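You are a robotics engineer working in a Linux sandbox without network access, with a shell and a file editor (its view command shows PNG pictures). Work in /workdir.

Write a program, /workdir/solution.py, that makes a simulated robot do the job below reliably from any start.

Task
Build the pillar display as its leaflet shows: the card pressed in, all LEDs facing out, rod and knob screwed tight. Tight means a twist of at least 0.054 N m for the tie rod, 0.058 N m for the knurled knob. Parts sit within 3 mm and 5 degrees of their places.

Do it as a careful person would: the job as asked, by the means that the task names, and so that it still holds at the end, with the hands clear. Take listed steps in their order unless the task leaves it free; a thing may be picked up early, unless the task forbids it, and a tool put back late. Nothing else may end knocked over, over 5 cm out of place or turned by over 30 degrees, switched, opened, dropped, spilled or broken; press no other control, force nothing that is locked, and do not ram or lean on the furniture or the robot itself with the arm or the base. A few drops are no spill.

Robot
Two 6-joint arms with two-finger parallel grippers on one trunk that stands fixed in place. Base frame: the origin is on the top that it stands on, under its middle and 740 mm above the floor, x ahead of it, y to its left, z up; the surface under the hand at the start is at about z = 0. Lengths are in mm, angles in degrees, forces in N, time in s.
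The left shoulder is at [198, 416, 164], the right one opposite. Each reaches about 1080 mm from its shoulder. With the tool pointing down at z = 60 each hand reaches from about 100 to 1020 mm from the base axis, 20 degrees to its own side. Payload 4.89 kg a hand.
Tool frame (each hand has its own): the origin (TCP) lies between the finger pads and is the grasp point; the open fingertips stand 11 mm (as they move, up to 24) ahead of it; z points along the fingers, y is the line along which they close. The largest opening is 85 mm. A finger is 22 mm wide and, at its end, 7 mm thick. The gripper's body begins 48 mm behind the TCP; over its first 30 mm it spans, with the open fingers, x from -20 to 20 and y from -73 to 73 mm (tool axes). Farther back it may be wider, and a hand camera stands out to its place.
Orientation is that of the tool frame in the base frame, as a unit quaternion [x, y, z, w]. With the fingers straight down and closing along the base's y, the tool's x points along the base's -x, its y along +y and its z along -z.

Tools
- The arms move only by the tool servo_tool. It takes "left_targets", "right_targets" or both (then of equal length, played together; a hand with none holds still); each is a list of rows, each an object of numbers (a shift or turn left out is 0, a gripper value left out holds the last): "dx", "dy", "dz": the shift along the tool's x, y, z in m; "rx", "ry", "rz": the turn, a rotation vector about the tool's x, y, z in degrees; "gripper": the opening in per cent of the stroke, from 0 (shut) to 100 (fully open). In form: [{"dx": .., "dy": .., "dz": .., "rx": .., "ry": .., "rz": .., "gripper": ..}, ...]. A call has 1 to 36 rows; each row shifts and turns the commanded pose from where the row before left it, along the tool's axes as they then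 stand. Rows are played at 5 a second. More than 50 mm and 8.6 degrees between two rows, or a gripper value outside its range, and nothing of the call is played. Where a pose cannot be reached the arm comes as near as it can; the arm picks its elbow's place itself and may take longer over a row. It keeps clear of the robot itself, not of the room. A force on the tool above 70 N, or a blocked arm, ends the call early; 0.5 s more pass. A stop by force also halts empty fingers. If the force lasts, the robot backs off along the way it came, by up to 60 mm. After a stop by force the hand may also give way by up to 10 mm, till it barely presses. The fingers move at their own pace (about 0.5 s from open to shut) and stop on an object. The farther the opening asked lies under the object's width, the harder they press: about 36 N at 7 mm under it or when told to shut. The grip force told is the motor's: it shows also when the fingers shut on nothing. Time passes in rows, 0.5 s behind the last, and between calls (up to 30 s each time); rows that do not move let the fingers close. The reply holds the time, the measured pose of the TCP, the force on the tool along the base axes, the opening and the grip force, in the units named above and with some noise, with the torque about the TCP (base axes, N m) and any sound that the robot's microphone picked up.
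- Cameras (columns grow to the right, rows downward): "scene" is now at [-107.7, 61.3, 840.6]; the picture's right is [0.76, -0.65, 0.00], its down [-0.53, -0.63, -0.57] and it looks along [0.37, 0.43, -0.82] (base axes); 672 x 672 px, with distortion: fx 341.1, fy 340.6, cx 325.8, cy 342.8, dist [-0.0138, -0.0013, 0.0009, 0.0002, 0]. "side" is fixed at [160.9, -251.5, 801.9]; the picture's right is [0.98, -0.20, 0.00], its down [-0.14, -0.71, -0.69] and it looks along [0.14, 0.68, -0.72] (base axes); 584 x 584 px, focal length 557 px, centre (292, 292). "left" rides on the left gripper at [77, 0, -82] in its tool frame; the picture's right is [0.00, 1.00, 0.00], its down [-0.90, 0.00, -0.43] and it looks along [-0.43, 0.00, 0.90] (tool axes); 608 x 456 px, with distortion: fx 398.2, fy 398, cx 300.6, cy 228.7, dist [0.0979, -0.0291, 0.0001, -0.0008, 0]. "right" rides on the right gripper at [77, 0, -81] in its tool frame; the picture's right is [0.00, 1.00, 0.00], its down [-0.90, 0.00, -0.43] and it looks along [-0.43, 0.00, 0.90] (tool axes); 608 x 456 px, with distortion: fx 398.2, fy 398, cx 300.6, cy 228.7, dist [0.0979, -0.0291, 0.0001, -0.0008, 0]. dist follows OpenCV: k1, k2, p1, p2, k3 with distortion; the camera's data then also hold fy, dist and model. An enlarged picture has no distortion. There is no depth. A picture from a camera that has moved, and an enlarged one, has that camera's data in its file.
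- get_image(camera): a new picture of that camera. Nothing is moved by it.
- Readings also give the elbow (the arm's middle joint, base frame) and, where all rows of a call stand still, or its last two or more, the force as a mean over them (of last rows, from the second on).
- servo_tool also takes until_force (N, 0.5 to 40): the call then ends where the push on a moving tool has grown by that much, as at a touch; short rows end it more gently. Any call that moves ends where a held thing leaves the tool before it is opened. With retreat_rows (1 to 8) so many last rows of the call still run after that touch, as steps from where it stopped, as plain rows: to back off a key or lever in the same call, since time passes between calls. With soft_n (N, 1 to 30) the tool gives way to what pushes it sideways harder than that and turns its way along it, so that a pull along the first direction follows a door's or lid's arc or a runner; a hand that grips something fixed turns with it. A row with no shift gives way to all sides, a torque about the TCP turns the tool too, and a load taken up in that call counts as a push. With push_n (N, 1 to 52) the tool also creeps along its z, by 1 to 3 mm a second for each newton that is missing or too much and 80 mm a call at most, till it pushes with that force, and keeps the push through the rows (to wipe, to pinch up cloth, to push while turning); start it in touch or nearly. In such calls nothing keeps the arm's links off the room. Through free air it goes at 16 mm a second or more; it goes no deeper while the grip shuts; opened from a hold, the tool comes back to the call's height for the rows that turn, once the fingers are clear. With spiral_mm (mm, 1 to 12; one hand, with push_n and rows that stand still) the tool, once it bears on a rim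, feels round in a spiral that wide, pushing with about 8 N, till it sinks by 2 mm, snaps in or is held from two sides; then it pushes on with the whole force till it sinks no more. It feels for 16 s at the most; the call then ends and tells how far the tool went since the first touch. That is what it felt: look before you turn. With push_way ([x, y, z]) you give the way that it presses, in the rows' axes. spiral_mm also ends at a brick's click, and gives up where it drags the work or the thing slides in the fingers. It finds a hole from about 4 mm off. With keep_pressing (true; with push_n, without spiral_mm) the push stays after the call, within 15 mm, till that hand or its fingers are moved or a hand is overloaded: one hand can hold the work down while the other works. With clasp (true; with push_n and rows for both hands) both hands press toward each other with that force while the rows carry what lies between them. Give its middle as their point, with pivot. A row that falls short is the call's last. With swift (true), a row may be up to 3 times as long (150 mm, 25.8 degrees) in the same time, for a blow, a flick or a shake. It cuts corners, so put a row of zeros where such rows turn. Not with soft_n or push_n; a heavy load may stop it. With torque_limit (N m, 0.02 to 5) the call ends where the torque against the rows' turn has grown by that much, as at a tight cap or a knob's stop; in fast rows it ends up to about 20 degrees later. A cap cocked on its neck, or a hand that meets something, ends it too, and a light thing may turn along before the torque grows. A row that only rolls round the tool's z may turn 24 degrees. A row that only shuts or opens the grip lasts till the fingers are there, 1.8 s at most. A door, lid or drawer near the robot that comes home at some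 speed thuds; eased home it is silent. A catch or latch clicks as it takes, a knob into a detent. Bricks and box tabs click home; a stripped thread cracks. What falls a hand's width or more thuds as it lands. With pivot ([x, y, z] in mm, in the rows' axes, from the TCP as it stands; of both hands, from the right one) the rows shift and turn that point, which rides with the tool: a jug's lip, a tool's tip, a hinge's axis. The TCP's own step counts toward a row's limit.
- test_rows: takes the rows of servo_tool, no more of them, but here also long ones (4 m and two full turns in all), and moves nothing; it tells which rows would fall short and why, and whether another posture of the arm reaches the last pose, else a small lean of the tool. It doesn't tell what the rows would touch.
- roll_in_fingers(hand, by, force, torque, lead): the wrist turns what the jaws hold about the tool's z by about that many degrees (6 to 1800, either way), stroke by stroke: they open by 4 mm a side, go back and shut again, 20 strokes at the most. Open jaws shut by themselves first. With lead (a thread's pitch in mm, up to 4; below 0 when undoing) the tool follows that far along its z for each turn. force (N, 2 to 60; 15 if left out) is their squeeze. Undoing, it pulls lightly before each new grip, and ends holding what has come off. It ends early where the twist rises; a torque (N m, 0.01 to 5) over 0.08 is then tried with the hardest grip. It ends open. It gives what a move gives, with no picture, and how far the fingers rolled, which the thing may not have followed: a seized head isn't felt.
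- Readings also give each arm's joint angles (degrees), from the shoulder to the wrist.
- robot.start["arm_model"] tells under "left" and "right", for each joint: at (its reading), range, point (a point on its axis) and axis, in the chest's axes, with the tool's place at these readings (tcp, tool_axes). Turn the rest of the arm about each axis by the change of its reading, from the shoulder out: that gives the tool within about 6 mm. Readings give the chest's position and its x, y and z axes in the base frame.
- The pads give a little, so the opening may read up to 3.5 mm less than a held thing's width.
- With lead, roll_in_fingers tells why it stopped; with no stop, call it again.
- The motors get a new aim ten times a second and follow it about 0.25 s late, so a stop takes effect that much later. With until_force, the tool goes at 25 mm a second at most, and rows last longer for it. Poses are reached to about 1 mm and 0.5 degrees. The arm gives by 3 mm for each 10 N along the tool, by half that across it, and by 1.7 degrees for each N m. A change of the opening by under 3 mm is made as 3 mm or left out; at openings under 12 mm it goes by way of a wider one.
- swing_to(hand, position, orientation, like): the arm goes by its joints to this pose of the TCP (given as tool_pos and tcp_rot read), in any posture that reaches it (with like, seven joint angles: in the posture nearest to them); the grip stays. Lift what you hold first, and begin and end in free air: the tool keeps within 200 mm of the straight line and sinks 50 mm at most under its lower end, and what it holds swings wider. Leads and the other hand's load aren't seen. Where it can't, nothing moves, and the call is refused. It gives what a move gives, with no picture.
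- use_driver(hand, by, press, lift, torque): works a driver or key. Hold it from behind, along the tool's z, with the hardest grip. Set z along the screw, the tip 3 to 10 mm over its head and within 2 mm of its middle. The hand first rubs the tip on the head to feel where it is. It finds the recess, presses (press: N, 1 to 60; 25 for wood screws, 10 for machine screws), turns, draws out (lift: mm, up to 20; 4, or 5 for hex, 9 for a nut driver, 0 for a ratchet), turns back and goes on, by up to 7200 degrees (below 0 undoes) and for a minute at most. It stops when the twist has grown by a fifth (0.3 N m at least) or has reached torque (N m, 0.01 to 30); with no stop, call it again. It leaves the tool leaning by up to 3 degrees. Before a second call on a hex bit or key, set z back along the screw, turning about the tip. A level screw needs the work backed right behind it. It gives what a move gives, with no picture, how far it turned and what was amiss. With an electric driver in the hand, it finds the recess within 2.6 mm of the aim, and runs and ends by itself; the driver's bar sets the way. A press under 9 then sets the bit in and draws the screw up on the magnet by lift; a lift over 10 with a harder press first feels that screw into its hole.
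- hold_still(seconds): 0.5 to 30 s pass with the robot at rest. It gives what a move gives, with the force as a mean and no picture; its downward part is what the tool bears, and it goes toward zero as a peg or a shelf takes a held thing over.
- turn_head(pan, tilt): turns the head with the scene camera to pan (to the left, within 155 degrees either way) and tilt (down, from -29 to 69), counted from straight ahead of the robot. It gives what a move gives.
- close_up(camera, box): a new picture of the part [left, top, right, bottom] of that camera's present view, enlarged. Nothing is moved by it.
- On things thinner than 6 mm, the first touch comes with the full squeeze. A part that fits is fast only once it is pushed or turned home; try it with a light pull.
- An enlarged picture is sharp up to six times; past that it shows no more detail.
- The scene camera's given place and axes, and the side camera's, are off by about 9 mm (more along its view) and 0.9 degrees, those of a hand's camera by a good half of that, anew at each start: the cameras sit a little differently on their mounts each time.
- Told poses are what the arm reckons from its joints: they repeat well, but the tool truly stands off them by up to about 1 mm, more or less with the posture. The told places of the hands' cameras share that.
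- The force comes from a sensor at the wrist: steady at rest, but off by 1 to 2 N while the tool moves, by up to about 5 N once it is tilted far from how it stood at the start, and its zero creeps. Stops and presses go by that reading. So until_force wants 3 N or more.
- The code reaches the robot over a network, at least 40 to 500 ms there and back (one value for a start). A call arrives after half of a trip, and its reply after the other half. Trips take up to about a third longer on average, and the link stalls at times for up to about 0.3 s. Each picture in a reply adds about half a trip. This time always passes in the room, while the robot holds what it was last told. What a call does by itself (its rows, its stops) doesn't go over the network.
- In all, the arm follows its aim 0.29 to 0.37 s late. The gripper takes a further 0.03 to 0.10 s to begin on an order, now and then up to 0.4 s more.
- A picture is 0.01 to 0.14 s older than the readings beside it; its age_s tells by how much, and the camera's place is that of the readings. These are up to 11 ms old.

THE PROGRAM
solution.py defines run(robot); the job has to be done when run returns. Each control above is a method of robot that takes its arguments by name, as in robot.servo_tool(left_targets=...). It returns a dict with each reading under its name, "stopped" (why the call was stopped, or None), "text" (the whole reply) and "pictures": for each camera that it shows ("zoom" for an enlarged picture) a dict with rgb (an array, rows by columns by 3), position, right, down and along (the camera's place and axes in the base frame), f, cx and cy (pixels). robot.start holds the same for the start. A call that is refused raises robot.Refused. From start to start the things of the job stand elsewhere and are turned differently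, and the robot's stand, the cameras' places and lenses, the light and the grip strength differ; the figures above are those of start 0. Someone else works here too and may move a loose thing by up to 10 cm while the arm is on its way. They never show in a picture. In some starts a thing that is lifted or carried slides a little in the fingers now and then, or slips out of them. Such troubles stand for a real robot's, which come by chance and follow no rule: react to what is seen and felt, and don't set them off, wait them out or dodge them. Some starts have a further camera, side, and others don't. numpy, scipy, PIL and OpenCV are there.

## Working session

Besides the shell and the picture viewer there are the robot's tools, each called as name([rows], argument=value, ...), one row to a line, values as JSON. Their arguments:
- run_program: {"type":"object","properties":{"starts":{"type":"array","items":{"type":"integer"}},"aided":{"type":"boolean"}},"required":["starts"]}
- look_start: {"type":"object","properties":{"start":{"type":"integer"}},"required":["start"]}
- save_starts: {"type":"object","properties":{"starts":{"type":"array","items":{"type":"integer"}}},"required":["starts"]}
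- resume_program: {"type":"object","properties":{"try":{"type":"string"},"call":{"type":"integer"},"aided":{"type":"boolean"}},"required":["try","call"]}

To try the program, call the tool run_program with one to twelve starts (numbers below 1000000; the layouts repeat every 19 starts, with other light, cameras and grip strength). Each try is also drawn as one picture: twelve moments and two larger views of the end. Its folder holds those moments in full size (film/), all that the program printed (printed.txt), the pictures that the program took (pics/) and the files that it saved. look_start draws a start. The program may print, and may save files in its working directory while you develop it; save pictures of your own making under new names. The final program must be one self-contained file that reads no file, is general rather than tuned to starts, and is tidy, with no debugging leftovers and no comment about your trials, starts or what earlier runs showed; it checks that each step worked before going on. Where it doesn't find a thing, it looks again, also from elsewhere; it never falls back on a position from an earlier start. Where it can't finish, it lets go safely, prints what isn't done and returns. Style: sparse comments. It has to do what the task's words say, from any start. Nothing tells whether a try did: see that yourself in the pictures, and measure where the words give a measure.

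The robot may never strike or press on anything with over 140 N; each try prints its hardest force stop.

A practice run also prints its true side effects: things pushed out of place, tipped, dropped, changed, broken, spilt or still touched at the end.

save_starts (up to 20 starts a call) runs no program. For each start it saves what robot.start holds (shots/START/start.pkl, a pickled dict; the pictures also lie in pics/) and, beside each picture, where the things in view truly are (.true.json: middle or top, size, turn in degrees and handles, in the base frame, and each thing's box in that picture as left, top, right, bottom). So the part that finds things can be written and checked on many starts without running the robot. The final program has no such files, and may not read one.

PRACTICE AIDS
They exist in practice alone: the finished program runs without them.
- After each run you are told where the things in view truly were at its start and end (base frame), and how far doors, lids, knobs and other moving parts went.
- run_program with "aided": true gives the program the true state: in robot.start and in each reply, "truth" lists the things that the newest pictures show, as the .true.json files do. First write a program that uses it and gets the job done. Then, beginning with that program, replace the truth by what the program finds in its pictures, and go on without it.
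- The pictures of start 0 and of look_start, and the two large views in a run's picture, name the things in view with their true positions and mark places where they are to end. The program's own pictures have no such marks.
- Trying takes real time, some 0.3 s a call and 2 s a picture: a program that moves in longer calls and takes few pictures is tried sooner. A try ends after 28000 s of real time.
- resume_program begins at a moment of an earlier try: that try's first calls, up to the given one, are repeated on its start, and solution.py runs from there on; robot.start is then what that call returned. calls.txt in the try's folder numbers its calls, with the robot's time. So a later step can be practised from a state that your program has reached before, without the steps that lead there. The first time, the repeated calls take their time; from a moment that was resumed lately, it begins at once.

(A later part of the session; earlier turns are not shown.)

```bash
cd /workdir; grep -v " spot \| cal \| orient " runs/045_start71/log.txt | cut -c1-190 | awk '/INJECT|trouble|choose|found|nudge|dropped|near|pin2|look base|room|slide/' | head -70; grep -n "limit\|blocked\|fell\|out of reach" runs/045_start71/trace.txt | cut -c1-420
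```

```text
111 room [0. 0.] [0. 0.]
111 choose card left 2.7 base [ 0. 17. 36.] 7 22
111 INJECT mover holder [-11.  61.] -11
123 trouble the holder has to be looked at again
123 choose card left 2.7 base [ 0. 17. 36.] 7 22
145 INJECT drop card [268. 122. 271.]
149 dropped card [267.93 126.36 213.82]
152 trouble injected
191 near card 0.66 TRUE [ 0.6 -0.5  0.5] tilt 90 #14
191 found card None True 0 [320.87 241.55  31.65 -65.94 -74.27  73.07] TRUE [ 0.6 -0.5  0.5] tilt 90
191 choose card left 81.3 None [358. 284.   3.] 40 115
208 pin2 card 0.63 [ 0.14 -0.47 -0.07 -0.76 -0.03 -0.29] TRUE [ 0.6 -0.5  0.5] tilt 90 n=191 s=0.72 [ 0.33  0.32 -0.24  0.    0.    0.  ] #15
282 near card 0.60 TRUE [-0.3 -0.5 -0.5] tilt 90 #20
282 found card None True 0 [358.24 284.81   3.5  -85.23  34.11 -34.11] TRUE [-0.3 -0.5 -0.5] tilt 90
282 choose card left 16.5 base [ 0. 17. 36.] 40 35
297 pin2 card 0.55 [-0.09  0.   -0.01 -0.    0.08 -0.  ] TRUE [-0.3 -0.5 -0.5] tilt 90 n=197 s=0.64 [-0.28  0.88 -0.23  0.    0.    0.  ] #21
314 look base 0.78 n=151 s=0.88 [-0.72 -2.47  0.1   0.    0.    0.11] #22
341 choose rod left 0.4 base [ 0.  0. 26.] 12 0
370 look base 0.63 n=253 s=0.70 [-0.51  0.07 -0.05  0.    0.   -0.03] #29
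560 choose post left 2.5 base [-38.  38.  14.] 15 15
584 INJECT drop post [225. 269. 343.]
588 dropped post [229.09 266.4  210.37]
591 trouble injected
625 near post 0.76 TRUE [-0.5 -0.7  0.1] tilt 110 #36
625 found post None True 0 [ 325.65  148.34    9.02   49.29  -74.52 -120.3 ] TRUE [ 0.5 -0.7 -0.1] tilt 110
625 choose post left 22.4 base [-38. -38.  14.] 15 65
636 pin2 post 0.77 [-0.02  0.2   0.03  0.1  -0.08 -0.16] TRUE [ 0.5 -0.7 -0.1] tilt 110 n=129 s=0.89 [-0.19 -0.57 -0.55  0.    0.    0.  ] #37
653 look base 0.51 n=213 s=0.56 [ 0.16  0.45  0.43  0.    0.   -0.04] #38
666 choose post left 1.4 base [-38.  38.  14.] 15 15
677 trouble the left arm did not get there: it fell short
677 choose post left 1.4 base [-38.  38.  14.] 15 15
703 look base 0.65 n=553 s=0.72 [4.24 4.31 0.05 0.   0.   4.07] #45
714 choose post left 1.3 base [ 38. -38.  14.] 15 15
733 INJECT mover base [  3. -52.] 12
741 look base 0.12 n=555 s=0.12 [10.62  1.44  0.22  0.    0.   -3.32] #52
755 trouble the base has to be looked at again
759 look base 0.74 n=587 s=0.80 [-0.34  0.19  0.32  0.    0.    0.15] #57
771 choose post left 0.7 base [38. 38. 14.] 15 0
801 look base 0.71 n=633 s=0.73 [ 0.09 -0.08  0.13  0.    0.   -0.02] #64
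813 choose module left 4.5 base [  0. -38.  34.] 13 22
846 look base 0.62 n=673 s=0.70 [-0.16 -0.21  0.15  0.    0.   -0.08] #72
864 choose module left 5.4 base [38. -0. 34.] 13 22
889 look base 0.64 n=611 s=0.71 [ 0.5  -0.31  0.39  0.    0.   -0.01] #80
908 choose module left 7.1 base [ 0. 38. 34.] 13 16
910 INJECT mover rack [41. 60.] 23
916 trouble the rack has to be looked at again
916 choose module left 7.1 base [ 0. 38. 34.] 13 16
942 look base 0.68 n=539 s=0.68 [0.31 0.93 0.36 0.   0.   0.02] #90
960 choose module left 9.1 base [-38.   0.  34.] 13 22
991 look base 0.62 n=478 s=0.62 [-0.55  0.09  0.45  0.    0.    0.23] #98
1088 trouble the module does not go in
1090 look base 0.66 n=471 s=0.66 [ 0.08 -0.01  0.32  0.    0.    0.  ] #102
1183 trouble the module does not go in
1185 look base 0.70 n=475 s=0.67 [-0.18 -0.01  0.58  0.    0.   -0.03] #105
1279 trouble the module does not go in
1281 look base 0.73 n=550 s=0.71 [-0.06 -0.39 -0.16  0.    0.    0.03] #108
1374 trouble the module does not go in
1430 trouble the module does not go in
1490 near module 0.39 TRUE [ 0.  -0.2  0.8] tilt 0 #117
1490 found module None True 0 [394.14 321.35   0.79   0.13  -0.12   0.93] TRUE [-0.  -0.2 -0.8] tilt 0
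1490 choose module left 7.6 base [-38.   0.  34.] 13 16
1505 pin2 module 0.28 [-0.04  0.28 -0.74  0.07  0.   -0.26] TRUE [-0.  -0.2 -0.8] tilt 0 n=175 s=0.63 [-0.19  0.04  0.21  0.    0.    0.  ] #118
1522 look base 0.83 n=464 s=0.80 [-0.65 -1.57  0.19  0.    0.    0.37] #120
1546 choose cap left 1.4 base [  0.   0. 148.] 34 14
1613 look base 0.84 n=214 s=0.84 [ 0.03 -0.58  0.45  0.    0.   -0.03] #128
1625 choose knob left 5.4 base [  0.   0. 174.] 28 0
1650 look base 0.69 n=201 s=0.69 [ 0.11  0.21 -0.88  0.    0.    0.28] #135
139:668.9 l 1 {} [262.1  90.4 171. ] 52.4 [161.7, -176.8, 163.0] stopped in row 1 (left hand): the force on the tool passed its limit at 366 N (the readings are from after the  {"left joints allow a turn about the tool's z of": [70.0, -270.0], 'the left wrist leant on something, up to 432 N': '', 'hardest press of base, trunk or arm so far': '361 N', 'stops so far': '1, the hardest at 366 N', 'stopped in row 1 (left 
```

```bash
cd /workdir; grep -v " spot \| cal \| orient " runs/045_start78/log.txt | cut -c1-170 | sed -n '5,50p'; grep -n "limit\|blocked\|fell\|out of reach" runs/045_start78/trace.txt | cut -c1-220; cat dev/draw.py dev/replay.py
```

```text
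98 eye right 5 [-2.8  -0.48 -6.75  0.15  0.18 -0.07  0.   -0.   -0.01  0.  ] 0.22
107 look rack 0.86 n=70 s=0.95 [ 0.65 -2.41  0.77  0.    0.    0.06] #6
112 look holder 0.90 n=80 s=0.95 [-1.04 -3.14  0.12  0.    0.   -0.26] #7
112 leaflet [637. -56. -90.]
112 room [0. 0.] [0. 0.]
112 choose card right 2.9 base [ 0. 17. 36.] 7 22
121 look holder 0.67 n=86 s=0.80 [ 0.08  0.16  0.11  0.    0.   -0.01] #8
126 pin card 0.00 [-0.96  1.02 -0.08 -0.42  0.08 -0.03] TRUE [ 0.2 -0.4  0.5] tilt 1 n=128 s=0.80 [-0.93  1.19 -0.08 -0.42  0.08 -0.03] #9
132 seize card False 7.0 [ 0.06 -0.51  0.24  0.23 -0.08  0.02] [-0.88 -0.97  0.99]
134 hand card 1 [ 0.34  0.01 -0.09 -0.   -0.26  0.  ] TRUE [ 0.3 -0.6  0.9] tilt 1 n=112 s=0.00 [0. 0. 0. 0. 0. 0.] #10
140 INJECT drop card [353. -64. 271.]
143 dropped card [357.43 -66.25 213.56]
146 trouble injected
169 follow cap 0.56 [ 8.06 -1.47  0.01  0.    0.   -1.52]
169 follow knob 0.76 [-6.91  1.48  0.    0.    0.    0.  ]
169 far card [357. -66.] 0.56 0.56 0.56 #11
191 near card 0.48 TRUE [ 0.4 -0.4 -0. ] tilt 90 #12
191 found card None True 0 [ 523.96 -189.47   11.46  -87.11  -26.47  -26.28] TRUE [ 0.4 -0.4 -0. ] tilt 90
239 nudge card [-38.3   32.14] [-0.01 -0.03  6.15 -0.11  0.   -0.11] [-37.7  31.6   0. ] [-0.57 -3.68  9.05] 2
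240 trouble the card could not be taken where it lay
256 follow cap 0.55 [ 1.77 14.01 -0.    0.    0.    2.23]
256 far card [ 486. -158.] 0.64 0.64 0.64 #13
280 near card 0.47 TRUE [-0.4 -0.5  0.2] tilt 90 #14
280 found card None True 0 [ 508.85 -176.74    3.5   -90.     -0.6     0.6 ] TRUE [-0.4 -0.5  0.2] tilt 90
305 nudge card [-25.   0.] [ 0.05 -0.56  0.18 -0.    0.23 -0.11] [-23.5   0.2  -0.7] [ 2.56 -0.36  6.45] 1
307 trouble the card could not be taken where it lay
324 follow cap 0.85 [ 0.4   4.93 -0.26  0.    0.   -0.18]
324 far card [ 485. -177.] 0.76 0.76 0.75 #15
345 near card 0.62 TRUE [0.4 0.5 0.2] tilt 90 #16
345 found card None True 0 [ 505.65 -175.67    3.5     0.64 -126.99 -126.99] TRUE [0.4 0.5 0.2] tilt 90
370 nudge card [-25.   43.3] [ 0.25 -0.73  0.78  0.23  0.   -0.  ] [-3.3  7.7  2.7] [-1.3  0.5  1.6] 1
372 trouble the card could not be taken where it lay
388 far card [ 502. -168.] 0.69 0.69 0.69 #17
411 near card 0.58 TRUE [-0.2  0.5  0.1] tilt 90 #18
411 found card None True 0 [ 503.39 -171.55    3.5     0.86  126.89  126.89] TRUE [-0.2  0.5  0.1] tilt 90
434 nudge card [-25.   43.3] [ 0.22  0.19 -2.62 -0.    0.   -0.13] [-5.1 10.8  0. ] [-1.2  1.7  3.6] 1
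436 trouble the card could not be taken where it lay
452 far card [ 498. -161.] 0.69 0.68 0.68 #19
476 near card 0.57 TRUE [ 0.2 -0.5  0.1] tilt 90 #20
476 found card None True 0 [ 503.47 -171.57    3.5   -90.      0.54   -0.54] TRUE [ 0.2 -0.5  0.1] tilt 90
499 nudge card [-25.   43.3] [ 0.11  0.04 -1.92 -0.14  0.08 -0.13] [-24.9  44.   -3. ] [-0.85  0.11  0.76] 1
501 trouble the card could not be taken where it lay
523 follow holder 0.87 [-0.57  2.44  0.02  0.    0.    0.19]
523 far card [ 479. -128.] 0.73 0.72 0.72 #21
546 near card 0.60 TRUE [ 0.1 -0.5  0.5] tilt 90 #22
546 found card None True 0 [ 502.14 -170.95    3.5   -89.99    1.14   -1.14] TRUE [ 0.1 -0.5  0.5] tilt 90
306:1423.3 r 17 {'until_force': 18} [ 490.8 -111.6   30.9] 0.0 [-0.9, -0.1, 2.3] stopped in row 7 (right hand): the force on the tool passed its limit at 70 N (the readings are from after the  {"right joints allow a turn
313:1444.8 r 17 {'until_force': 18} [ 493.5 -116.4   30.8] 0.0 [-0.8, -0.7, 2.7] stopped in row 6 (right hand): the force on the tool passed its limit at 70 N (the readings are from after the  {"right joints allow a turn
import sim; from sim import *
def panel(w,ax,extra=(),size=620,span=1500,centre=(300,0,350),paths=()):
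    im=np.full((size,size,3),255,np.uint8); s=size/span; c=np.array(centre)
    P={'top':lambda p:np.stack([-(p[...,1]-c[1]),-(p[...,0]-c[0])],-1),'side':lambda p:np.stack([p[...,0]-c[0],-(p[...,2]-c[2])],-1),'back':lambda p:np.stack([-(p[...,1]-c[1]),-(p[...,2]-c[2])],-1)}[ax]
    px=lambda p:np.clip(P(np.asarray(p,float))*s+size/2,-5000,5000).astype(np.int32)
    def solid(T,boxes,col):
        for b in boxes: cv2.polylines(im,[cv2.convexHull(px(apply(T,lattice(*b.T))))],True,col,1)
    def balls(B,col):
        for b in B: cv2.circle(im,tuple(px(b[:3]).tolist()),max(int(b[3]*s),1),col,1)
    for T,b in w.fixed[:4]: solid(T,b,(170,170,170))
    for t in w.things: solid(t.T,t.shape.boxes,(0,0,255) if t.astray or isinstance(t.parent,Arm) else (0,0,0))
    balls(MAST,(150,150,150))
    for a,T,col in [(a,a.T,c_) for a,c_ in zip(w.arms,((200,100,0),(0,140,0)))]+[(a,T,(200,0,200)) for a,T in extra]:
        balls(a.links(T[None])[1][0],col); balls(a.carried(T[None],hand_balls(a.opening))[0][-8:],col); balls(a.column,col); solid(T,finger_boxes(a.opening),col)
    for p in paths: cv2.polylines(im,[px(np.array(p)[:,:3,3])],False,(0,160,255),2)
    return im
def show(w,extra=(),**k): cv2.imwrite('/tmp/a.png',np.hstack([panel(w,ax,extra,**k) for ax in('top','side','back')]))
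def why(w,arm,T,opening=None,ignore=(),load=None):
    opening=arm.opening if opening is None else opening; T=np.array(T).reshape(-1,4,4); room,links=arm.links(T); whole=np.concatenate([links,arm.body(T,opening)],1); columns=np.concatenate([a.column for a in w.arms])
    shoulder=0.6*links[:,1:2]+0.4*links[:,2:3]+(0,0,0,10); upper=np.concatenate([links[:,:10]-(0,0,0,6),shoulder],1)
    hand=hand_balls(opening) if load is None else np.concatenate([hand_balls(opening),load]); hand=arm.carried(T,hand)
    return dict(joints=room.round(),self=ball_gaps(whole[:,22:],upper).round(),columns=ball_gaps(whole[:,13:],columns).round(),mast=ball_gaps(whole[:,3:],MAST).round(),links=w.ball_room(links,ignore).round(),hand=w.ball_room(hand,ignore,20.0).round())
"""The sim's stand-in robot in the world of a logged picture."""
import sys,re; sys.path.insert(0,'/workdir/dev')
from draw import *
def replay(run,n,t):
    d=pickle.load(open(glob.glob(f'/workdir/runs/{run}/dbg/{n:03d}_*.pkl')[0],'rb')); robot=Robot(int(run.split('start')[1])%19); job=Job(robot); rig,w,sight=job.rig,job.world,job.sight
    E=[eval(l) for l in open(f'/workdir/runs/{run}/errs.txt')]; TR=[l for l in open(f'/workdir/runs/{run}/trace.txt') if float(l.split()[0])<=t]
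    for a in w.arms:
        l=[l for l in TR if l.split()[1]==a.name[0]][-1]; m=re.search(r'\[([^\]]*)\] (\S+)',l); pos=np.array(m.group(1).split(),float)
        c=min((np.array(e[-1]) for e in E if e[0]==a.name),key=lambda c:norm(a.pose(c)[:3,3]-pos)); a.T=a.pose(c); a.T[:3,3]=pos; a.aim=robot.T[a.name]=a.T; a.opening=robot.op[a.name]=float(m.group(2)); a.calibrated=True
    th=[Thing(k,T) for k,T,p in d['things']]
    for x,(k,T,p) in zip(th,d['things']):
        if p=='arm':
            tool=d['told']@inv(MOUNT); a=min(w.arms,key=lambda a:norm(a.T[:3,3]-tool[:3,3])); x.parent=a; x.local=inv(tool)@T; a.held=x; a.shut=True
        elif p is not None: x.attach(th[p],T)
    w.things=th; sight.kit={x.kind:x for x in th if x.kind in TOPS}; job.base,job.rack=sight.kit['base'],sight.kit['rack']; sight.sought={}; sight.ends=d['ends']
    l=[l for l in open(f'/workdir/runs/{run}/log.txt') if ' leaflet [' in l][-1]; x,y,a=map(float,re.search(r'\[(.*)\]',l).group(1).split()); w.fence(flat(x,y,a+90)@shift(-97),d['ends'])
    rig.picture=lambda arm,*a,**k:rig.view(arm,arm.T); sight.fit=lambda v,t,*a:Fit(v,t.T); sight.pinpoint=lambda *a:0; sight.in_hand=lambda *a:0
    mv=rig.move
    def move(arm,poses,*a,**k): r=mv(arm,poses,*a,**k); say('   move',arm.name,len(np.reshape(poses,(-1,4,4))),arm.config(arm.T)*D,f'{time.process_time():.1f}'); return r
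    rig.move=move
    return job
```

```bash
cd /workdir && wc -l src/*.py && cat src/f_rig.py
```

```text
   258 src/a_shapes.py
   231 src/b_arm.py
   315 src/c_plan.py
   208 src/d_view.py
   182 src/e_find.py
   379 src/ee_stray.py
   298 src/f_rig.py
   398 src/g_sight.py
   474 src/h_job.py
  2743 total


# ---------------------------------------------------------------- moving

class Dropped(Trouble):
    """The held part has left the fingers."""


class NoWay(Trouble):
    """No free path leads to a pose."""


def between(start, poses, step=44.0, angle=7.5):
    """Poses that lead from start straight through the given ones, in steps no longer than step or angle."""
    found = []
    for last, goal in zip([start, *poses], poses):
        distance, degrees = gap(last, goal)
        count = max(1, math.ceil(max(distance / step, degrees / angle) - 1e-6))
        found += [blend(last, goal, (k + 1) / count) for k in range(count)]
    return found


def rows_along(start, poses, step, angle):
    poses = between(start, poses, step, angle)
    steps = [untwist(inv(a) @ b) * (1e-3, 1e-3, 1e-3, 1, 1, 1) for a, b in zip([start] + poses, poses)]
    return [dict(zip(('dx', 'dy', 'dz', 'rx', 'ry', 'rz'), v.tolist())) for v in steps]


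def curve(arm, configs, step=44.0, angle=7.5):
    """Poses along the configs, each about a row from the last."""
    poses = []
    for a, b in zip(configs, configs[1:]):
        fine = arm.pose(np.linspace(a, b, 9))
        need = np.array([gap(p, q) for p, q in zip(fine, fine[1:])]).max(0) * 8 / (step, angle)
        poses += list(arm.pose(np.linspace(a, b, math.ceil(need.max()) + 1))[1:])
    return poses or [arm.pose(configs[-1])]


def leeway(poses, ends, rooms):
    """The room that the poses of a path should have; near its ends, which have these rooms, it may be tight."""
    points = np.array(poses)[:, :3, 3]
    return np.minimum(12, np.min([room - 1 + 0.08 * norm(points - T[:3, 3]) for T, room in zip(ends, rooms)], 0))


def thread_through(nodes, lengths, free):
    """The shortest chain of free legs from the first node to the second, or None; only promising legs are tried."""
    near = lengths <= np.sort(lengths)[:, :24][:, -1:]
    graph, tried = lengths * (near | near.T), {}
    while len(tried) < 400:
        before, chain = dijkstra(graph, indices=1, return_predecessors=True)[1], [0]
        while chain[-1] not in (1, -9999):
            chain.append(before[chain[-1]])
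        if chain[-1] < 0:
            break
        for i, j in set(zip(chain, chain[1:])) - tried.keys():
            tried[i, j] = free(np.linspace(nodes[i], nodes[j], 3 + int(12 * lengths[i, j]))).all()
            graph[i, j] = graph[j, i] = graph[i, j] * tried[i, j]
        if all(tried[leg] for leg in zip(chain, chain[1:])):
            return nodes[chain]


class Rig:
    """The robot: its calls, and paths that keep clear of what is known."""

    def __init__(self, robot):
        self.robot = robot
        self.robot = Spy(robot)  # DBG
        chest = robot.start['chest position']
        self.arms = [Arm(name, np.add(robot.start['arm_model'][name]['point'][0], chest)) for name in ('left', 'right')]
        self.world, self.sounds, self.dice = World(self.arms), '', np.random.default_rng(0)
        self.read(robot.start)
        for arm in self.arms:
            arm.aim = arm.T

    def read(self, reply):
        self.reply = reply
        self.sounds += str(reply.get('heard', ''))
        for arm in self.arms:
            arm.T = shift(*reply[arm.name + '_tool_pos'])
            arm.T[:3, :3] = Rotation.from_quat(reply[arm.name + '_tcp_rot']).as_matrix()
            arm.opening = float(reply[arm.name + '_gripper_width'])
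        return reply

    def force(self, arm):
        return np.array(self.reply.get(arm.name + '_mean force', self.reply[arm.name + '_wrist_force']), float)

    def servo(self, arm, rows, **options):
        self.read(self.robot.servo_tool(**{arm.name + '_targets': rows}, **options))
        trace(self, arm, rows, options)  # DBG
        return self.reply

    def move(self, arm, poses, step=48.0, angle=8.2, pressing=False, **options):
        """Moves through the poses. True if it got there, False if a touch that was asked for ended it."""
        poses = np.array(poses).reshape(-1, 4, 4)
        if self.in_the_way(arm, poses) and not self.world.other(arm).shut:
            self.park(self.world.other(arm), [arm.T, *poses[::-2]])
        rows = rows_along(arm.aim, poses, step, angle) + [{}, {}]
        for first in range(0, len(rows), 36):
            stopped = self.servo(arm, rows[first:first + 36], **options)['stopped']
            short = any('out of reach' in key for key in self.reply)
            if stopped or short:
                break
        distance, degrees = gap(poses[-1], arm.T)
        errs(arm, poses[-1], len(rows)) if not stopped else 0  # DBG
        close = distance < 2 and degrees < 1 and not stopped
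        pressing = (pressing or norm(self.force(arm)) > 12) and not stopped and not short
        arm.aim = poses[-1] if pressing else blend(poses[-1], arm.T, 0.3 if close else 1)
        if arm.held is not None and (arm.opening < 0.8 or 'left the tool' in (stopped or '')):
            raise Dropped(f'the {arm.held.kind} left the fingers')
        if short or not stopped and distance > 7 + 0.3 * norm(self.force(arm)):
            self.world.margin = min(self.world.margin + 3 * short, 6)
            stopped = 'it fell short'
        if stopped and 'as was asked' not in stopped:
            self.world.shunned[arm].append(poses[-1])
            raise Trouble(f'the {arm.name} arm did not get there: {stopped}')
        return not stopped

    def grip(self, arm, opening):
        arm.shut = opening == 0
        if arm.shut or abs(opening - arm.opening) > 2:
            self.servo(arm, [{'gripper': min(100.0, opening / 0.852)}])

    def load(self, arm, sag=SAG):
        return arm.held and part_balls(arm.held.shape, arm.held.local, sag)

    def clearest(self, arm, ways, ends, load):
        """The first way that has room to spare, else the one with most, or None; a way is a path and its fine steps."""
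        best, most, tight = None, -np.inf, self.world.room(arm, ends, arm.opening, load=load)
        for path, fine in ways:
            room, need = self.world.room(arm, fine, arm.opening, load=load), leeway(fine, ends, tight)
            if (room >= need).all():
                return path
            if (room >= np.minimum(need, 0)).all() and (room - need).min() > most:
                best, most = path, (room - need).min()
        return best

    def way_up(self, arm, T, sag=SAG):
        """Two poses that lead from T into the open: a step aside from under the robot's joints, and a rise."""
        offsets = [np.zeros(2)] + [d * turn(z=a)[:2, 0] for d in (12, 25, 45, 75) for a in range(0, 360, 45)]
        rise = np.arange(0, max(OVERHEAD + 70 - T[2, 3], 1), 12)
        ways = (([shift(*o) @ T, shift(*o, rise[-1]) @ T],
                 [shift(*f * o) @ T for f in np.arange(0, 1, 0.125)] + [shift(*o, h) @ T for h in rise]) for o in offsets)
        return self.clearest(arm, ways, [T], self.load(arm, sag))

    def arcs(self, arm, first, last):
        """Ways between two poses; a long one leads over the top of everything."""
        start, end, heights = arm.config(first), arm.config(last), [None, 0, 490, 580, 650, 720]
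        if norm(last[:2, 3] - first[:2, 3]) > 120:
            balls = arm.carried(np.array([first, last]), self.load(arm) if arm.held else hand_balls(arm.opening))
            over = max(np.array([start[2], end[2]]) + OVERHEAD - (balls[..., 2] - balls[..., 3]).min(1))
            heights = [min(over, 720), min(over + 70, 720)] + heights
        for height in heights:
            tops = [np.r_[c[:2], max(height, start[2], end[2]), c[3:]] for c in (start, end) if height is not None]
            for top in tops:
                rise = min(top[2] + arm.WRIST * math.sin(top[3]) - arm.SHOULDER, 720)
                top[1] = min(top[1], arm.WRIST * math.cos(top[3]) + math.sqrt(740 ** 2 - rise ** 2))
            yield curve(arm, [start, *tops, end]), curve(arm, [start, *tops, end], 14, 5)

    def route(self, arm, goal):
        """A free path to the goal, or None."""
        ends, load = [arm.aim, goal], self.load(arm)
        if self.world.room(arm, goal, arm.opening, load=load)[0] < -0.5:
            return None
        path = self.clearest(arm, self.arcs(arm, *ends), ends, load)
        if path is None and min(T[2, 3] for T in ends) < OVERHEAD + 50:
            out, back = (self.way_up(arm, T) for T in ends)
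            tops = out and back and [out[-1], back[-1]]
            path = tops and self.clearest(arm, self.arcs(arm, *tops), tops, load)
            path = path and between(arm.aim, out) + path + between(back[1], [back[0], goal])
        return path

    def roam(self, arm, goal, shy=False):
        """A path by way of random configs, or None; if shy, it keeps clear of the other arm, too."""
        ends, load, other = np.array([arm.aim, goal]), self.load(arm), self.world.other(arm)
        tight, bulk = self.world.room(arm, ends, arm.opening, load=load), other.bulk(other.T[None])[0]
        apart = min(26, ball_gaps(arm.bulk(ends[:1]), bulk)[0] - 0.5)

        def free(configs):
            poses = arm.pose(configs)
            good = self.world.room(arm, poses, arm.opening, load=load) >= np.minimum(leeway(poses, ends, tight), 3)
            return good & (ball_gaps(arm.bulk(poses), bulk) >= apart) if shy else good
        scale, (first, last) = np.array([0.22, 100, 100, 0.3, 0.3, 0.7]), arm.config(ends)
        if tight[1] < -0.5 or not free(last[None])[0]:
            return None
        lifts = np.outer((0, 25, 50, 90, 150, 250), np.eye(6)[2])
        centres = np.concatenate([first + lifts, last + lifts, np.linspace(first, last, 6) + lifts[-1]])
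        nodes = centres + self.dice.normal(size=(60, *centres.shape)) * scale * np.geomspace(0.05, 1.5, 60)[:, None, None]
        nodes = np.concatenate([centres[1:6], centres[7:], *nodes])
        nodes = nodes[(np.abs(nodes[:, [0, 3, 5]]) < (3, 1.3, 3)).all(1) & (nodes[:, 1] > 0)]
        nodes = np.concatenate([[first, last], nodes[free(nodes)]])
        chain = thread_through(nodes, norm((nodes[:, None] - nodes) / scale), free)
        return None if chain is None else curve(arm, chain)

    def arm_gap(self, arm, poses, others):
        """For each pose of the other arm, its least distance from this arm at any of the poses."""
        return ball_gaps(self.world.other(arm).bulk(np.array(others)), arm.bulk(np.array(poses)).reshape(-1, 4))

    def in_the_way(self, arm, path):
        """Whether the other arm stands too near a path of this one."""
        other = [self.world.other(arm).T]
        return self.arm_gap(arm, path, other)[0] < min(25, self.arm_gap(arm, [arm.T], other)[0] - 1)

    def stances(self, arm, poses):
        """Poses high up at which an arm is away from poses of the other one, the best first."""
        heading, (low, high) = arm.config(arm.T)[0], self.world.swing(arm)
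        stances = [(r, z, 0) for r in (300, 420, 540, 660) for z in (640, 760)] + [(260, 860, -1), (420, 860, -1)]
        spots = np.array([(h, *stance, 0, 0) for stance in stances
                          for h in np.clip(np.r_[heading, np.radians(np.arange(-120, 121, 10))], low, high)])
        spots = np.unique(spots, axis=0)
        parked = arm.pose(spots)
        apart = np.array([self.arm_gap(arm, [T], poses).min() for T in parked])
        cost = np.maximum(150 - apart, 0) + 25 * np.abs(spots[:, 0] - heading) + np.abs(spots[:, 1] - 420) / 20
        cost += np.maximum(-parked[:, 0, 3], 0) / 4
        cost[(self.world.room(arm, parked, arm.opening, load=self.load(arm)) < 5)
             | (apart < min(30, self.arm_gap(arm, [arm.T], poses).min() + 5))] = np.inf
        return [parked[k] for k in np.argsort(cost)[:16] if cost[k] < np.inf]

    def park(self, arm, poses, in_turn=False):
        """Takes an arm away from poses of the other one; in turn, the other may first have to make way."""
        best, stances = None, self.stances(arm, poses)
        for path in filter(None, itertools.chain((self.route(arm, T) for T in stances),
                                                 (self.roam(arm, T, True) for T in stances[::8]))):
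            if not self.in_the_way(arm, path):
                return self.move(arm, path)
            best = best or path
        if best and in_turn and self.park(self.world.other(arm), [arm.T] + best[::-2]):
            return self.park(arm, poses[1:])

    def clear_path(self, arm, goal, effort):
        """A free path, or None. With some effort the arms make way for each other, with more they roam."""
        for attempt in range(3):
            path = self.route(arm, goal) or effort > 1 and self.roam(arm, goal)
            if not path or not self.in_the_way(arm, path):
                return path
            if not (effort and attempt < 2 and self.park(self.world.other(arm), [arm.T] + path[::-2], True)):
                return effort > 1 and self.roam(arm, goal, True)

    def travel(self, arm, goal, effort=2):
        """Goes to the goal by a free path, and backs off if it meets something there."""
        path = self.clear_path(arm, goal, effort)
        if path:
            steps = list(zip([arm.aim] + path, path))[-2:] if goal[2, 3] < 300 else []
            back = ([arm.aim] + path)[:-6:-1]
            self.move(arm, path[:len(path) - len(steps)] + [blend(a, b, f) for a, b in steps for f in (0.34, 0.67, 1)])
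            if norm(self.force(arm)) < 12:
                return
            self.move(arm, back, 25)
        self.world.shunned[arm].append(goal)
        raise NoWay(f'the {arm.name} arm has no free path')

    def feel(self, arm, goal, force=6.0, step=4.0, slack=0.0):
        """Goes toward the goal; True if it meets something twice at one place, or once within slack of the goal."""
        last = None
        for _ in range(5):
            if self.move(arm, goal, step, until_force=force):
                return False
            if gap(goal, arm.T)[0] < slack or last is not None and gap(last, arm.T)[0] < 1:
                break
            last = arm.T
        return True

    def view(self, arm, tool, rgb=np.zeros((456, 608, 3), np.uint8), f=HAND_FOCAL, centre=HAND_CENTRE):
        """The view from the hand at a tool pose; without a picture it tells what could be seen from there."""
        other = self.world.other(arm)
        screens = [(tool, finger_boxes(arm.opening) + [[-2], [2]])]
        if arm.held is not None:
            screens.append((tool @ arm.held.local, arm.held.shape.screens))
        balls = [arm.links(tool[None])[1][0, :19], other.links(other.T[None])[1][0], arm.column, other.column]
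        return View(rgb, f, centre, tool @ MOUNT, arm, screens, np.concatenate(balls))

    def enlarged(self, camera, edges):
        picture = self.robot.close_up(camera=camera, box=edges)['pictures']['zoom']
        T = shift(*picture['position'])
        T[:3, :3] = Rotation.from_matrix(np.transpose([picture[k] for k in ('right', 'down', 'along')])).as_matrix()
        return picture['rgb'], picture['f'], (picture['cx'], picture['cy']), T

    def picture(self, arm, points=None, margin=12.0):
        """A picture from the hand, enlarged to the points if there are any."""
        low, size = np.zeros(2), HAND_SIZE
        if points is not None:
            uv = np.clip(self.view(arm, arm.T).project(points), 0, HAND_SIZE)
            size = HAND_SIZE * np.clip(((np.ptp(uv, axis=0) + 2 * margin) / HAND_SIZE).max(), 0.2, 1)
            low = np.clip((uv.min(0) + uv.max(0) - size) / 2, 0, HAND_SIZE - size)
        rgb, f, centre, camera = self.enlarged(arm.name, np.r_[low, np.minimum(low + size, HAND_SIZE)].round().tolist())
        tool = camera @ inv(MOUNT)
        tool[:3, 3] = arm.T[:3, 3]
        return self.view(arm, tool, rgb, f, centre)

    def head_pictures(self, pan, centres):
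        """The whole view from the head, and enlarged pictures of the table round the centres."""
        self.read(self.robot.turn_head(pan=pan, tilt=62))
        size = np.array(self.robot.start['pictures']['scene']['rgb'].shape[1::-1])
        views = [View(*self.enlarged('scene', [0, 0, *size.tolist()]))]
        for x, y in centres:
            uv = views[0].project(lattice((x - 220, x + 220), (y - 220, y + 220), (0,))) / views[0].rgb.shape[1::-1]
            edges = np.clip([uv.min(0), uv.max(0)], 0, 1) * size
            views.append(View(*self.enlarged('scene', edges.ravel().round().tolist())))
        return views
```

```bash
cd /workdir && cat src/c_plan.py
```

```text
# ---------------------------------------------------------------- choosing grasps

SPARE, LOOSE = 18.0, 8.0  # the opening over a part's width when taking it and when letting go
FIRST_TURN = range(0, 151, 15)  # the steps of the turn that starts a thread


class Grasp:
    """Where the tool is in a part's frame."""

    def __init__(self, yaw, tilt, height, width, aside=0.0, cost=0.0, y=0.0):
        self.G = shift(0, y, height) @ turn(z=yaw) @ shift(aside) @ DOWN @ turn(y=tilt) @ shift(z=-PAD)
        self.width, self.edgewise = width, width > 35
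        self.cost = cost + (tilt / 15) ** 2 + abs(aside) / 10


def above(floor, tilt):
    """The grasp's height at which the lower corner of a tilted finger is at floor."""
    t = math.radians(abs(tilt))
    return floor + 12.5 * math.cos(t) + 11 * math.sin(t)


def grasps(kind, to_seat=True):
    halves, quarters, eighths = (0, 180), range(0, 360, 90), range(0, 360, 45)
    if kind == 'card':
        return [Grasp(a, t, h, 7, math.copysign(s, t), (h - 46) / 4 + s / 3) for a in halves
                for t in (0, 8, -8, 16, -16, 22, -22, 32, -32) for h in (46, 52) for s in (0, 9)]
    if kind == 'rod':
        return [Grasp(a, 0, 108, 12) for a in eighths]
    if kind == 'post':
        return [Grasp(a, t, 121, 15) for a in quarters for t in (0, 15, -15, 28, -28, 42)]
    if kind == 'module':
        return [Grasp(a, t, 106, 13, math.copysign(s, t), 3 * (t > 0), 0.5) for a in halves
                for t in (-16, -22, 22, -32, 32, -42, 42) for s in (4, 10)]
    if kind == 'cap':
        return [Grasp(a, t, above(13.5, t), 34) for a in quarters for t in (0, 14, -14, 28, -28, 42, -42)]
    if kind == 'knob':
        return [Grasp(a, t, above(2, t), 28) for a in eighths for t in ((0,) if to_seat else (0, 20, -20, 38, -38))]
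    return [Grasp(a, t, above(35.5, t), 9, y=17) for a in halves for t in (0, 15, -15, 30, -30, 42)]


def slanted_grasps(kind, across):
    """Grasps for a part that lies or leans, closing along its y or, if across, along its x.

    The fingers come slantwise over its top end and may have to stop short of what it lies on.
    """
    width, half, heights = {
        'card': ((7, 20, (48, 40)), (40, 3.5, (44, 36, 24))), 'rod': ((12, 6, (108, 90, 70, 45)),) * 2,
        'post': ((15, 7.5, (121, 100, 80, 60, 35)),) * 2, 'module': ((13, 33, (104, 85)), (66, 6.5, (100, 80, 60, 40))),
        'cap': ((34, 17, (30,)),) * 2, 'knob': ((28, 14, (19, 9, -2)),) * 2}[kind][across]
    found, tilts = [], (25, 35, 45, 55, 65, 78, 90, 115, 135, 155)
    for yaw, tilt, (rank, height) in itertools.product((0, 180), tilts, enumerate(heights)):
        cos, sin = np.abs(turn(z=tilt)[:2, 0])
        short = (fingertip(width) - PAD) * sin + 11 * cos - half + 0.6
        over = SHAPES[kind].height - height if tilt < 90 else height
        if over * cos > 55 and over * sin < 45:
            continue
        for aside, s in itertools.product({max(short, 0, half - 14), max(0, half - 14), max(short, half - 3)}, (1, -1)):
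            found.append(Grasp(yaw + 90 * across, s * tilt, height, width, s * aside, 3 * rank + aside / 2))
    return found


def table_seats(spots, rests):
    return [flat(*spot, a) @ rest for spot in spots for a in range(0, 360, 45) for rest in rests]


def stroke_of(part, parent):
    """How far a part is lowered into its place on a parent, or on the table."""
    return 0 if parent is None else STROKE[part.kind] if parent.kind == 'base' else 24


class Option:
    """An arm and a grasp that take a part to a seat on a parent, or to a place on the table."""

    def __init__(self, cost, part, arm, grasp, parent, seat):
        self.cost, self.part, self.arm, self.grasp, self.parent, self.seat = cost, part, arm, grasp, parent, seat
        self.stroke = stroke_of(part, parent)

    @property
    def target(self):
        return self.seat if self.parent is None else self.parent.T @ self.seat


def rises(top):
    return sorted({0, 15, 30, 45, 60, top})


def crowding(room):
    return np.where(room < 0, np.inf, np.maximum(8 - room, 0) ** 2 / 12)


def cheapest(options):
    return min(filter(None, options), key=lambda o: o.cost, default=None)


class Planner:
    def __init__(self, world):
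        self.world = world

    def rate(self, arm, strokes, opening, ignore=(), load=None):
        """The cost of each stroke (a list of poses); infinite where it cannot be made."""
        T = np.array(strokes)
        config, cost = arm.config(T), np.full(len(T), np.inf)
        low, high = self.world.swing(arm, ignore)
        live = (config[..., 0].min(1) >= low) & (config[..., 0].max(1) <= high)
        room = np.full(len(T), np.inf)
        for some in np.array_split(T, [1], axis=1):
            if live.any() and some.size:
                rooms = self.world.room(arm, some[live], opening, ignore, load).reshape(live.sum(), -1)
                room[live] = np.minimum(room[live], rooms.min(1))
                live &= room >= 0
        reach, roll = config[live, 0, 1], config[live, 0, 5]
        cost[live] = crowding(room[live]) + (roll / 2.2) ** 2 + np.maximum(np.abs(reach - 450) - 200, 0) / 60
        for S in self.world.shunned[arm]:
            cost += 8 * (norm((T - S)[..., :3, :] * (200, 200, 200, 1)).max(-1) < 25).any(1)
        return cost

    def seating(self, part, arm, grasp, parent, seats, extra=0.0):
        """The best of the seats for a part in this grasp, or None."""
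        frame, stroke = np.eye(4) if parent is None else parent.T, stroke_of(part, parent)
        G = inv(part.local) if part.parent is arm else grasp.G
        strokes = [[raised(frame @ S @ G, h) for h in rises(stroke + HOVER)] for S in seats]
        if part.shape.rounds and parent and parent.kind == 'base':
            strokes = [poses + [frame @ S @ turn(z=-a) @ G for a in FIRST_TURN] for poses, S in zip(strokes, seats)]
        costs = extra + self.rate(arm, strokes, grasp.width + LOOSE, [part])
        if costs.min() < np.inf:
            under, load = [part, parent] + (self.world.on(parent) if parent else []), part_balls(part.shape, inv(G))
            costs += crowding(self.world.room(arm, [s[2] for s in strokes], grasp.width, under, load))
        if costs.min() < np.inf:
            return Option(costs.min(), part, arm, grasp, parent, seats[costs.argmin()])

    def picks(self, part, *sets):
        """The ways to take a part by any of these sets of grasps, as (cost, arm, grasp), the cheapest first."""
        found, top = [], stroke_of(part, part.parent) + part.sunk + HOVER
        sets = [[g for g in choices if abs((part.T @ g.G)[2, 1]) < 0.7] for choices in sets]
        for arm, choices in itertools.product(self.world.arms, filter(None, sets)):
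            def rate(heights, opening):
                return self.rate(arm, [[part.drawn(g.G, h) for h in heights] for g in choices], opening, [part])
            opening = min(choices[0].width + SPARE, 85)
            costs = rate(rises(top), opening)
            choices, costs = [g for g, c in zip(choices, costs) if c < np.inf], costs[costs < np.inf]
            if choices and part.astray:
                costs += rate([1], choices[0].width)
            if choices and part.parent is None:
                costs += 8 * np.isinf(rate((85, 110, 140), opening))
            found += [(c + g.cost + 4 * (not arm.calibrated), arm, g) for c, g in zip(costs, choices) if c < np.inf]
        return sorted(found, key=lambda pick: pick[0])

    def all_picks(self, part):
        sets = [grasps(part.kind, False)] if part.upright else []
        return self.picks(part, *sets, *[slanted_grasps(part.kind, across) for across in (0, 1) if part.astray])

    def best(self, part, picks, parent, seats, extra=0.0):
        """The best way to take a part by one of the picks and bring it to one of the seats, or None."""
        best = None
        for cost, arm, grasp in picks:
            if best and cost + 0.5 >= best.cost:
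                break
            best = cheapest([best, self.seating(part, arm, grasp, parent, seats, cost + extra)])
        return best

    def inset(self, T):
        """How near a place is to a shoulder; what stands there is in the way, so it goes first and comes last."""
        return max(0.0, 330 - min(norm(T[:2, 3] - arm.foot[:2]) for arm in self.world.arms))

    def open_seats(self, part, base):
        """The base, its free seats for a part, and what each costs."""
        taken = [t.local[:3, 3] for t in self.world.on(base, part.kind)]
        seats = [S @ turn(z=a) for S in SEATS[part.kind] if all(norm(S[:3, 3] - p) > 10 for p in taken)
                 for a in TURNS[part.kind]]
        extra = np.array([self.inset(base.T @ S) / 5 for S in seats])
        return base, seats, extra - extra.min()

    def to_base(self, part, base):
        if part.upright:
            return self.best(part, self.picks(part, grasps(part.kind)), *self.open_seats(part, base))

    def next_move(self, kind, base):
        """The best way to bring a part of this kind to the base, or None."""
        parts = [t for t in self.world.things if t.kind == kind and t.parent is not base]
        parts = [t for t in parts if t.astray] or parts
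        for part in sorted(parts, key=lambda t: (t.parent is not None, -self.inset(t.T), t.T[0, 3])):
            option = self.to_base(part, base)
            if option:
                return option

    def relay(self, part, spots, onward, rests=(np.eye(4),)):
        """A way to set a part down at one of the spots, from where onward finds a way on."""
        kept = part.local
        picks = [pick for pick in self.all_picks(part) if any((rest @ pick[2].G)[2, 2] < -0.3 for rest in rests)]
        for spot in spots:
            seats = table_seats([spot], rests)
            while seats and (option := self.best(part, picks, None, seats)):
                part.local = option.seat
                good, part.local = onward(), kept
                if good:
                    return option
                seats = [S for S in seats if S is not option.seat]

    def rescue(self, part, base, spots):
        """A way to bring a stray part, turned round if need be, to the base, its holder or upright onto the table."""
        kept, kind, (parent, seat) = part.local, part.kind, part.home
        ways = [kept] + [kept @ turn(z=180)] * (kind == 'card')
        ways += [kept @ end_for_end(part)] if kind in ('post', 'module') and kept[2, 2] < 0.5 else []
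        for part.local in ways:
            picks = self.all_picks(part)
            option = picks and (
                kind in ('card', 'post') and self.best(part, picks, *self.open_seats(part, base))
                or parent and self.best(part, picks, parent, [seat @ turn(z=a) for a in TURNS[kind]])
                or kind not in ('card', 'rod') and self.relay(part, spots, lambda: self.to_base(part, base)))
            if option:
                return option
        part.local = kept

    def fingertip_drags(self, part, visited):
        """Ways to drag a stray part into the open under the shut fingers, as (arm, tool pose, offset), the best first."""
        touches = []
        for f in (0.5, 0.3, 0.7, 0.1, 0.9)[:5 if part.shape.height > 100 else 3]:
            plumb = apply(part.T, (0, 0, f * part.shape.height)) + lattice((0,), (0,), np.arange(80, -1, -0.5))
            point = plumb[np.argmax(box_distances(plumb, part.T, part.shape.boxes) <= 0)]
            for yaw, tilt, side in itertools.product(range(0, 360, 30), (0, 18, -18, 35, -35), (0, 18, -18)):
                T = flat(*point[:2], yaw, point[2]) @ DOWN @ turn(x=side) @ turn(y=tilt)
                T = T @ shift(11 * np.sign(tilt), -7 * np.sign(side), -fingertip(0))
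                touches.append(((abs(tilt) + 2 * abs(side)) / 10 + 20 * abs(f - 0.5), T))
        touches = sorted(((cost + more + 4 * (not arm.calibrated), arm, T) for arm in self.world.arms
                          for (cost, T), more in zip(touches, self.rate(
                              arm, [[raised(T, h) for h in (1, 20, 40)] for _, T in touches], 0, [part]))
                          if more < np.inf), key=lambda touch: touch[0])[:60]
        skin = apply(part.T, lattice(*np.linspace(*part.shape.bounds, 7).T))
        solids = self.world.solids([part]) + [(shift(*arm.foot), box(90, 90, 0, 200)[None]) for arm in self.world.arms]
        solids.append((np.eye(4), np.array([box(10, 3000, 0, 200), box(110, 75, 0, 200)])))

        def room(offset):
            return min(box_distances(skin + (*offset, 0), T, boxes).min() for T, boxes in solids)
        offsets = [d * turn(z=a)[:2, 0] for d in (25, 50, 85, 130) for a in range(0, 360, 20)]
        offsets = [o for o in offsets if min(room(f * o) for f in (0.2, 0.4, 0.6, 0.8, 1)) > min(room((0, 0)), 4) - 1.5]
        offsets = [o for o in offsets if all(norm(part.T[:2, 3] + o - T[:2, 3]) > 15 for T in visited)]
        for offset in sorted(offsets, key=lambda o: 0.25 * norm(o) - min(room(o), 45))[:32]:
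            for _, arm, T in touches:
                stroke = [shift(*f * offset, h) @ T for f, h in ((1, 1), (1, 40), (0.25, 1), (0.5, 1), (0.75, 1))]
                if self.rate(arm, [stroke], 0, [part])[0] < np.inf:
                    yield arm, T, offset
                    break

    def drag(self, thing, offset):
        """A way to slide the base by its card slot, or the rack by a module, or None."""
        riders = self.world.on(thing)
        goal = shift(*offset) @ thing.T
        rim = np.array([e[0] + f * (e[1] - e[0]) for e in thing.shape.edges[:4] for f in np.arange(0, 1, 0.1)])
        rim = np.c_[rim[:, :2], np.full(len(rim), 9.0), np.full(len(rim), 1.0)]
        before, after = (self.world.ball_room(np.c_[apply(T, rim[:, :3]), rim[:, 3]][None], [thing] + riders)[0]
                         for T in (thing.T, goal))
        if after < min(before, 6) or (thing.kind == 'base' and riders):
            return None
        handles = [thing] if thing.kind == 'base' else sorted(riders, key=lambda t: self.inset(t.T))
        for handle in handles:
            choices, options = grasps(handle.kind), []
            for arm in self.world.arms:
                here = [handle.T @ g.G for g in choices]
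                costs = self.rate(arm, [[T, raised(T, 36)] for T in here], choices[0].width + SPARE, [handle])
                kept, thing.local = thing.local, goal
                costs += self.rate(arm, [[shift(*offset, h) @ T for h in (0, 36)] for T in here],
                                   choices[0].width + LOOSE, [handle])
                thing.local = kept
                options += [Option(c + g.cost + 4 * (not arm.calibrated), handle, arm, g, None, shift(*offset) @ handle.T)
                            for c, g in zip(costs, choices) if c < np.inf]
            if options:
                return cheapest(options)

    def rehearse(self, base, kinds):
        """How many parts of these kinds can be brought to the base in turn; a part on the table may be relayed."""
        things, arms = self.world.things, self.world.arms
        kept, count = ([(t.parent, t.local) for t in things], [arm.T for arm in arms]), 0
        self.world.margin += 3
        for kind in kinds:
            if kind in ('cap', 'knob'):
                ghost = Thing(kind, base.T @ SEATS[kind][0])
                option = self.to_base(ghost, base)
                ghost = [t for t in things if t.kind == kind]
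            else:
                option = self.next_move(kind, base)
                ghost = [option.part] if option else []
            if option is None:
                break
            for part in ghost:
                part.attach(base, option.target)
            option.arm.T, count = option.target @ option.grasp.G, count + 1
        self.world.margin -= 3
        for thing, (parent, local) in zip(things, kept[0]):
            thing.parent, thing.local = parent, local
        for arm, T in zip(arms, kept[1]):
            arm.T = T
        return count

    def make_room(self, base, rack, kinds):
        """The least offsets of the rack and the base with which the arms get at all seats and parts."""
        foot = min((arm.foot for arm in self.world.arms), key=lambda p: norm(base.T[:3, 3] - p))
        along = rack.T[:2, 1] * np.sign(rack.T[:2, 1] @ (rack.T[:3, 3] - foot)[:2])
        bearing = math.degrees(math.atan2(*(base.T[:3, 3] - foot)[1::-1]))
        outward = [d * turn(z=bearing + a)[:2, 0] for d in (15, 30, 44) for a in (0, 35, -35, 65, -65)]
        still = [np.zeros(2)]
        pairs = itertools.product(still + [d * along for d in range(15, 106, 15) if self.drag(rack, d * along)],
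                                  still + outward)
        kept, best = (rack.local, base.local), (-1, None)
        for pair in sorted(pairs, key=lambda p: norm(p[0]) + 2.5 * norm(p[1])):
            rack.local, base.local = shift(*pair[0]) @ kept[0], kept[1]
            if pair[1].any() and not self.drag(base, pair[1]):
                continue
            base.local = shift(*pair[1]) @ kept[1]
            best = max(best, (self.rehearse(base, kinds), pair), key=lambda b: b[0])
            if best[0] == len(kinds):
                break
        rack.local, base.local = kept
        return best[1]
```

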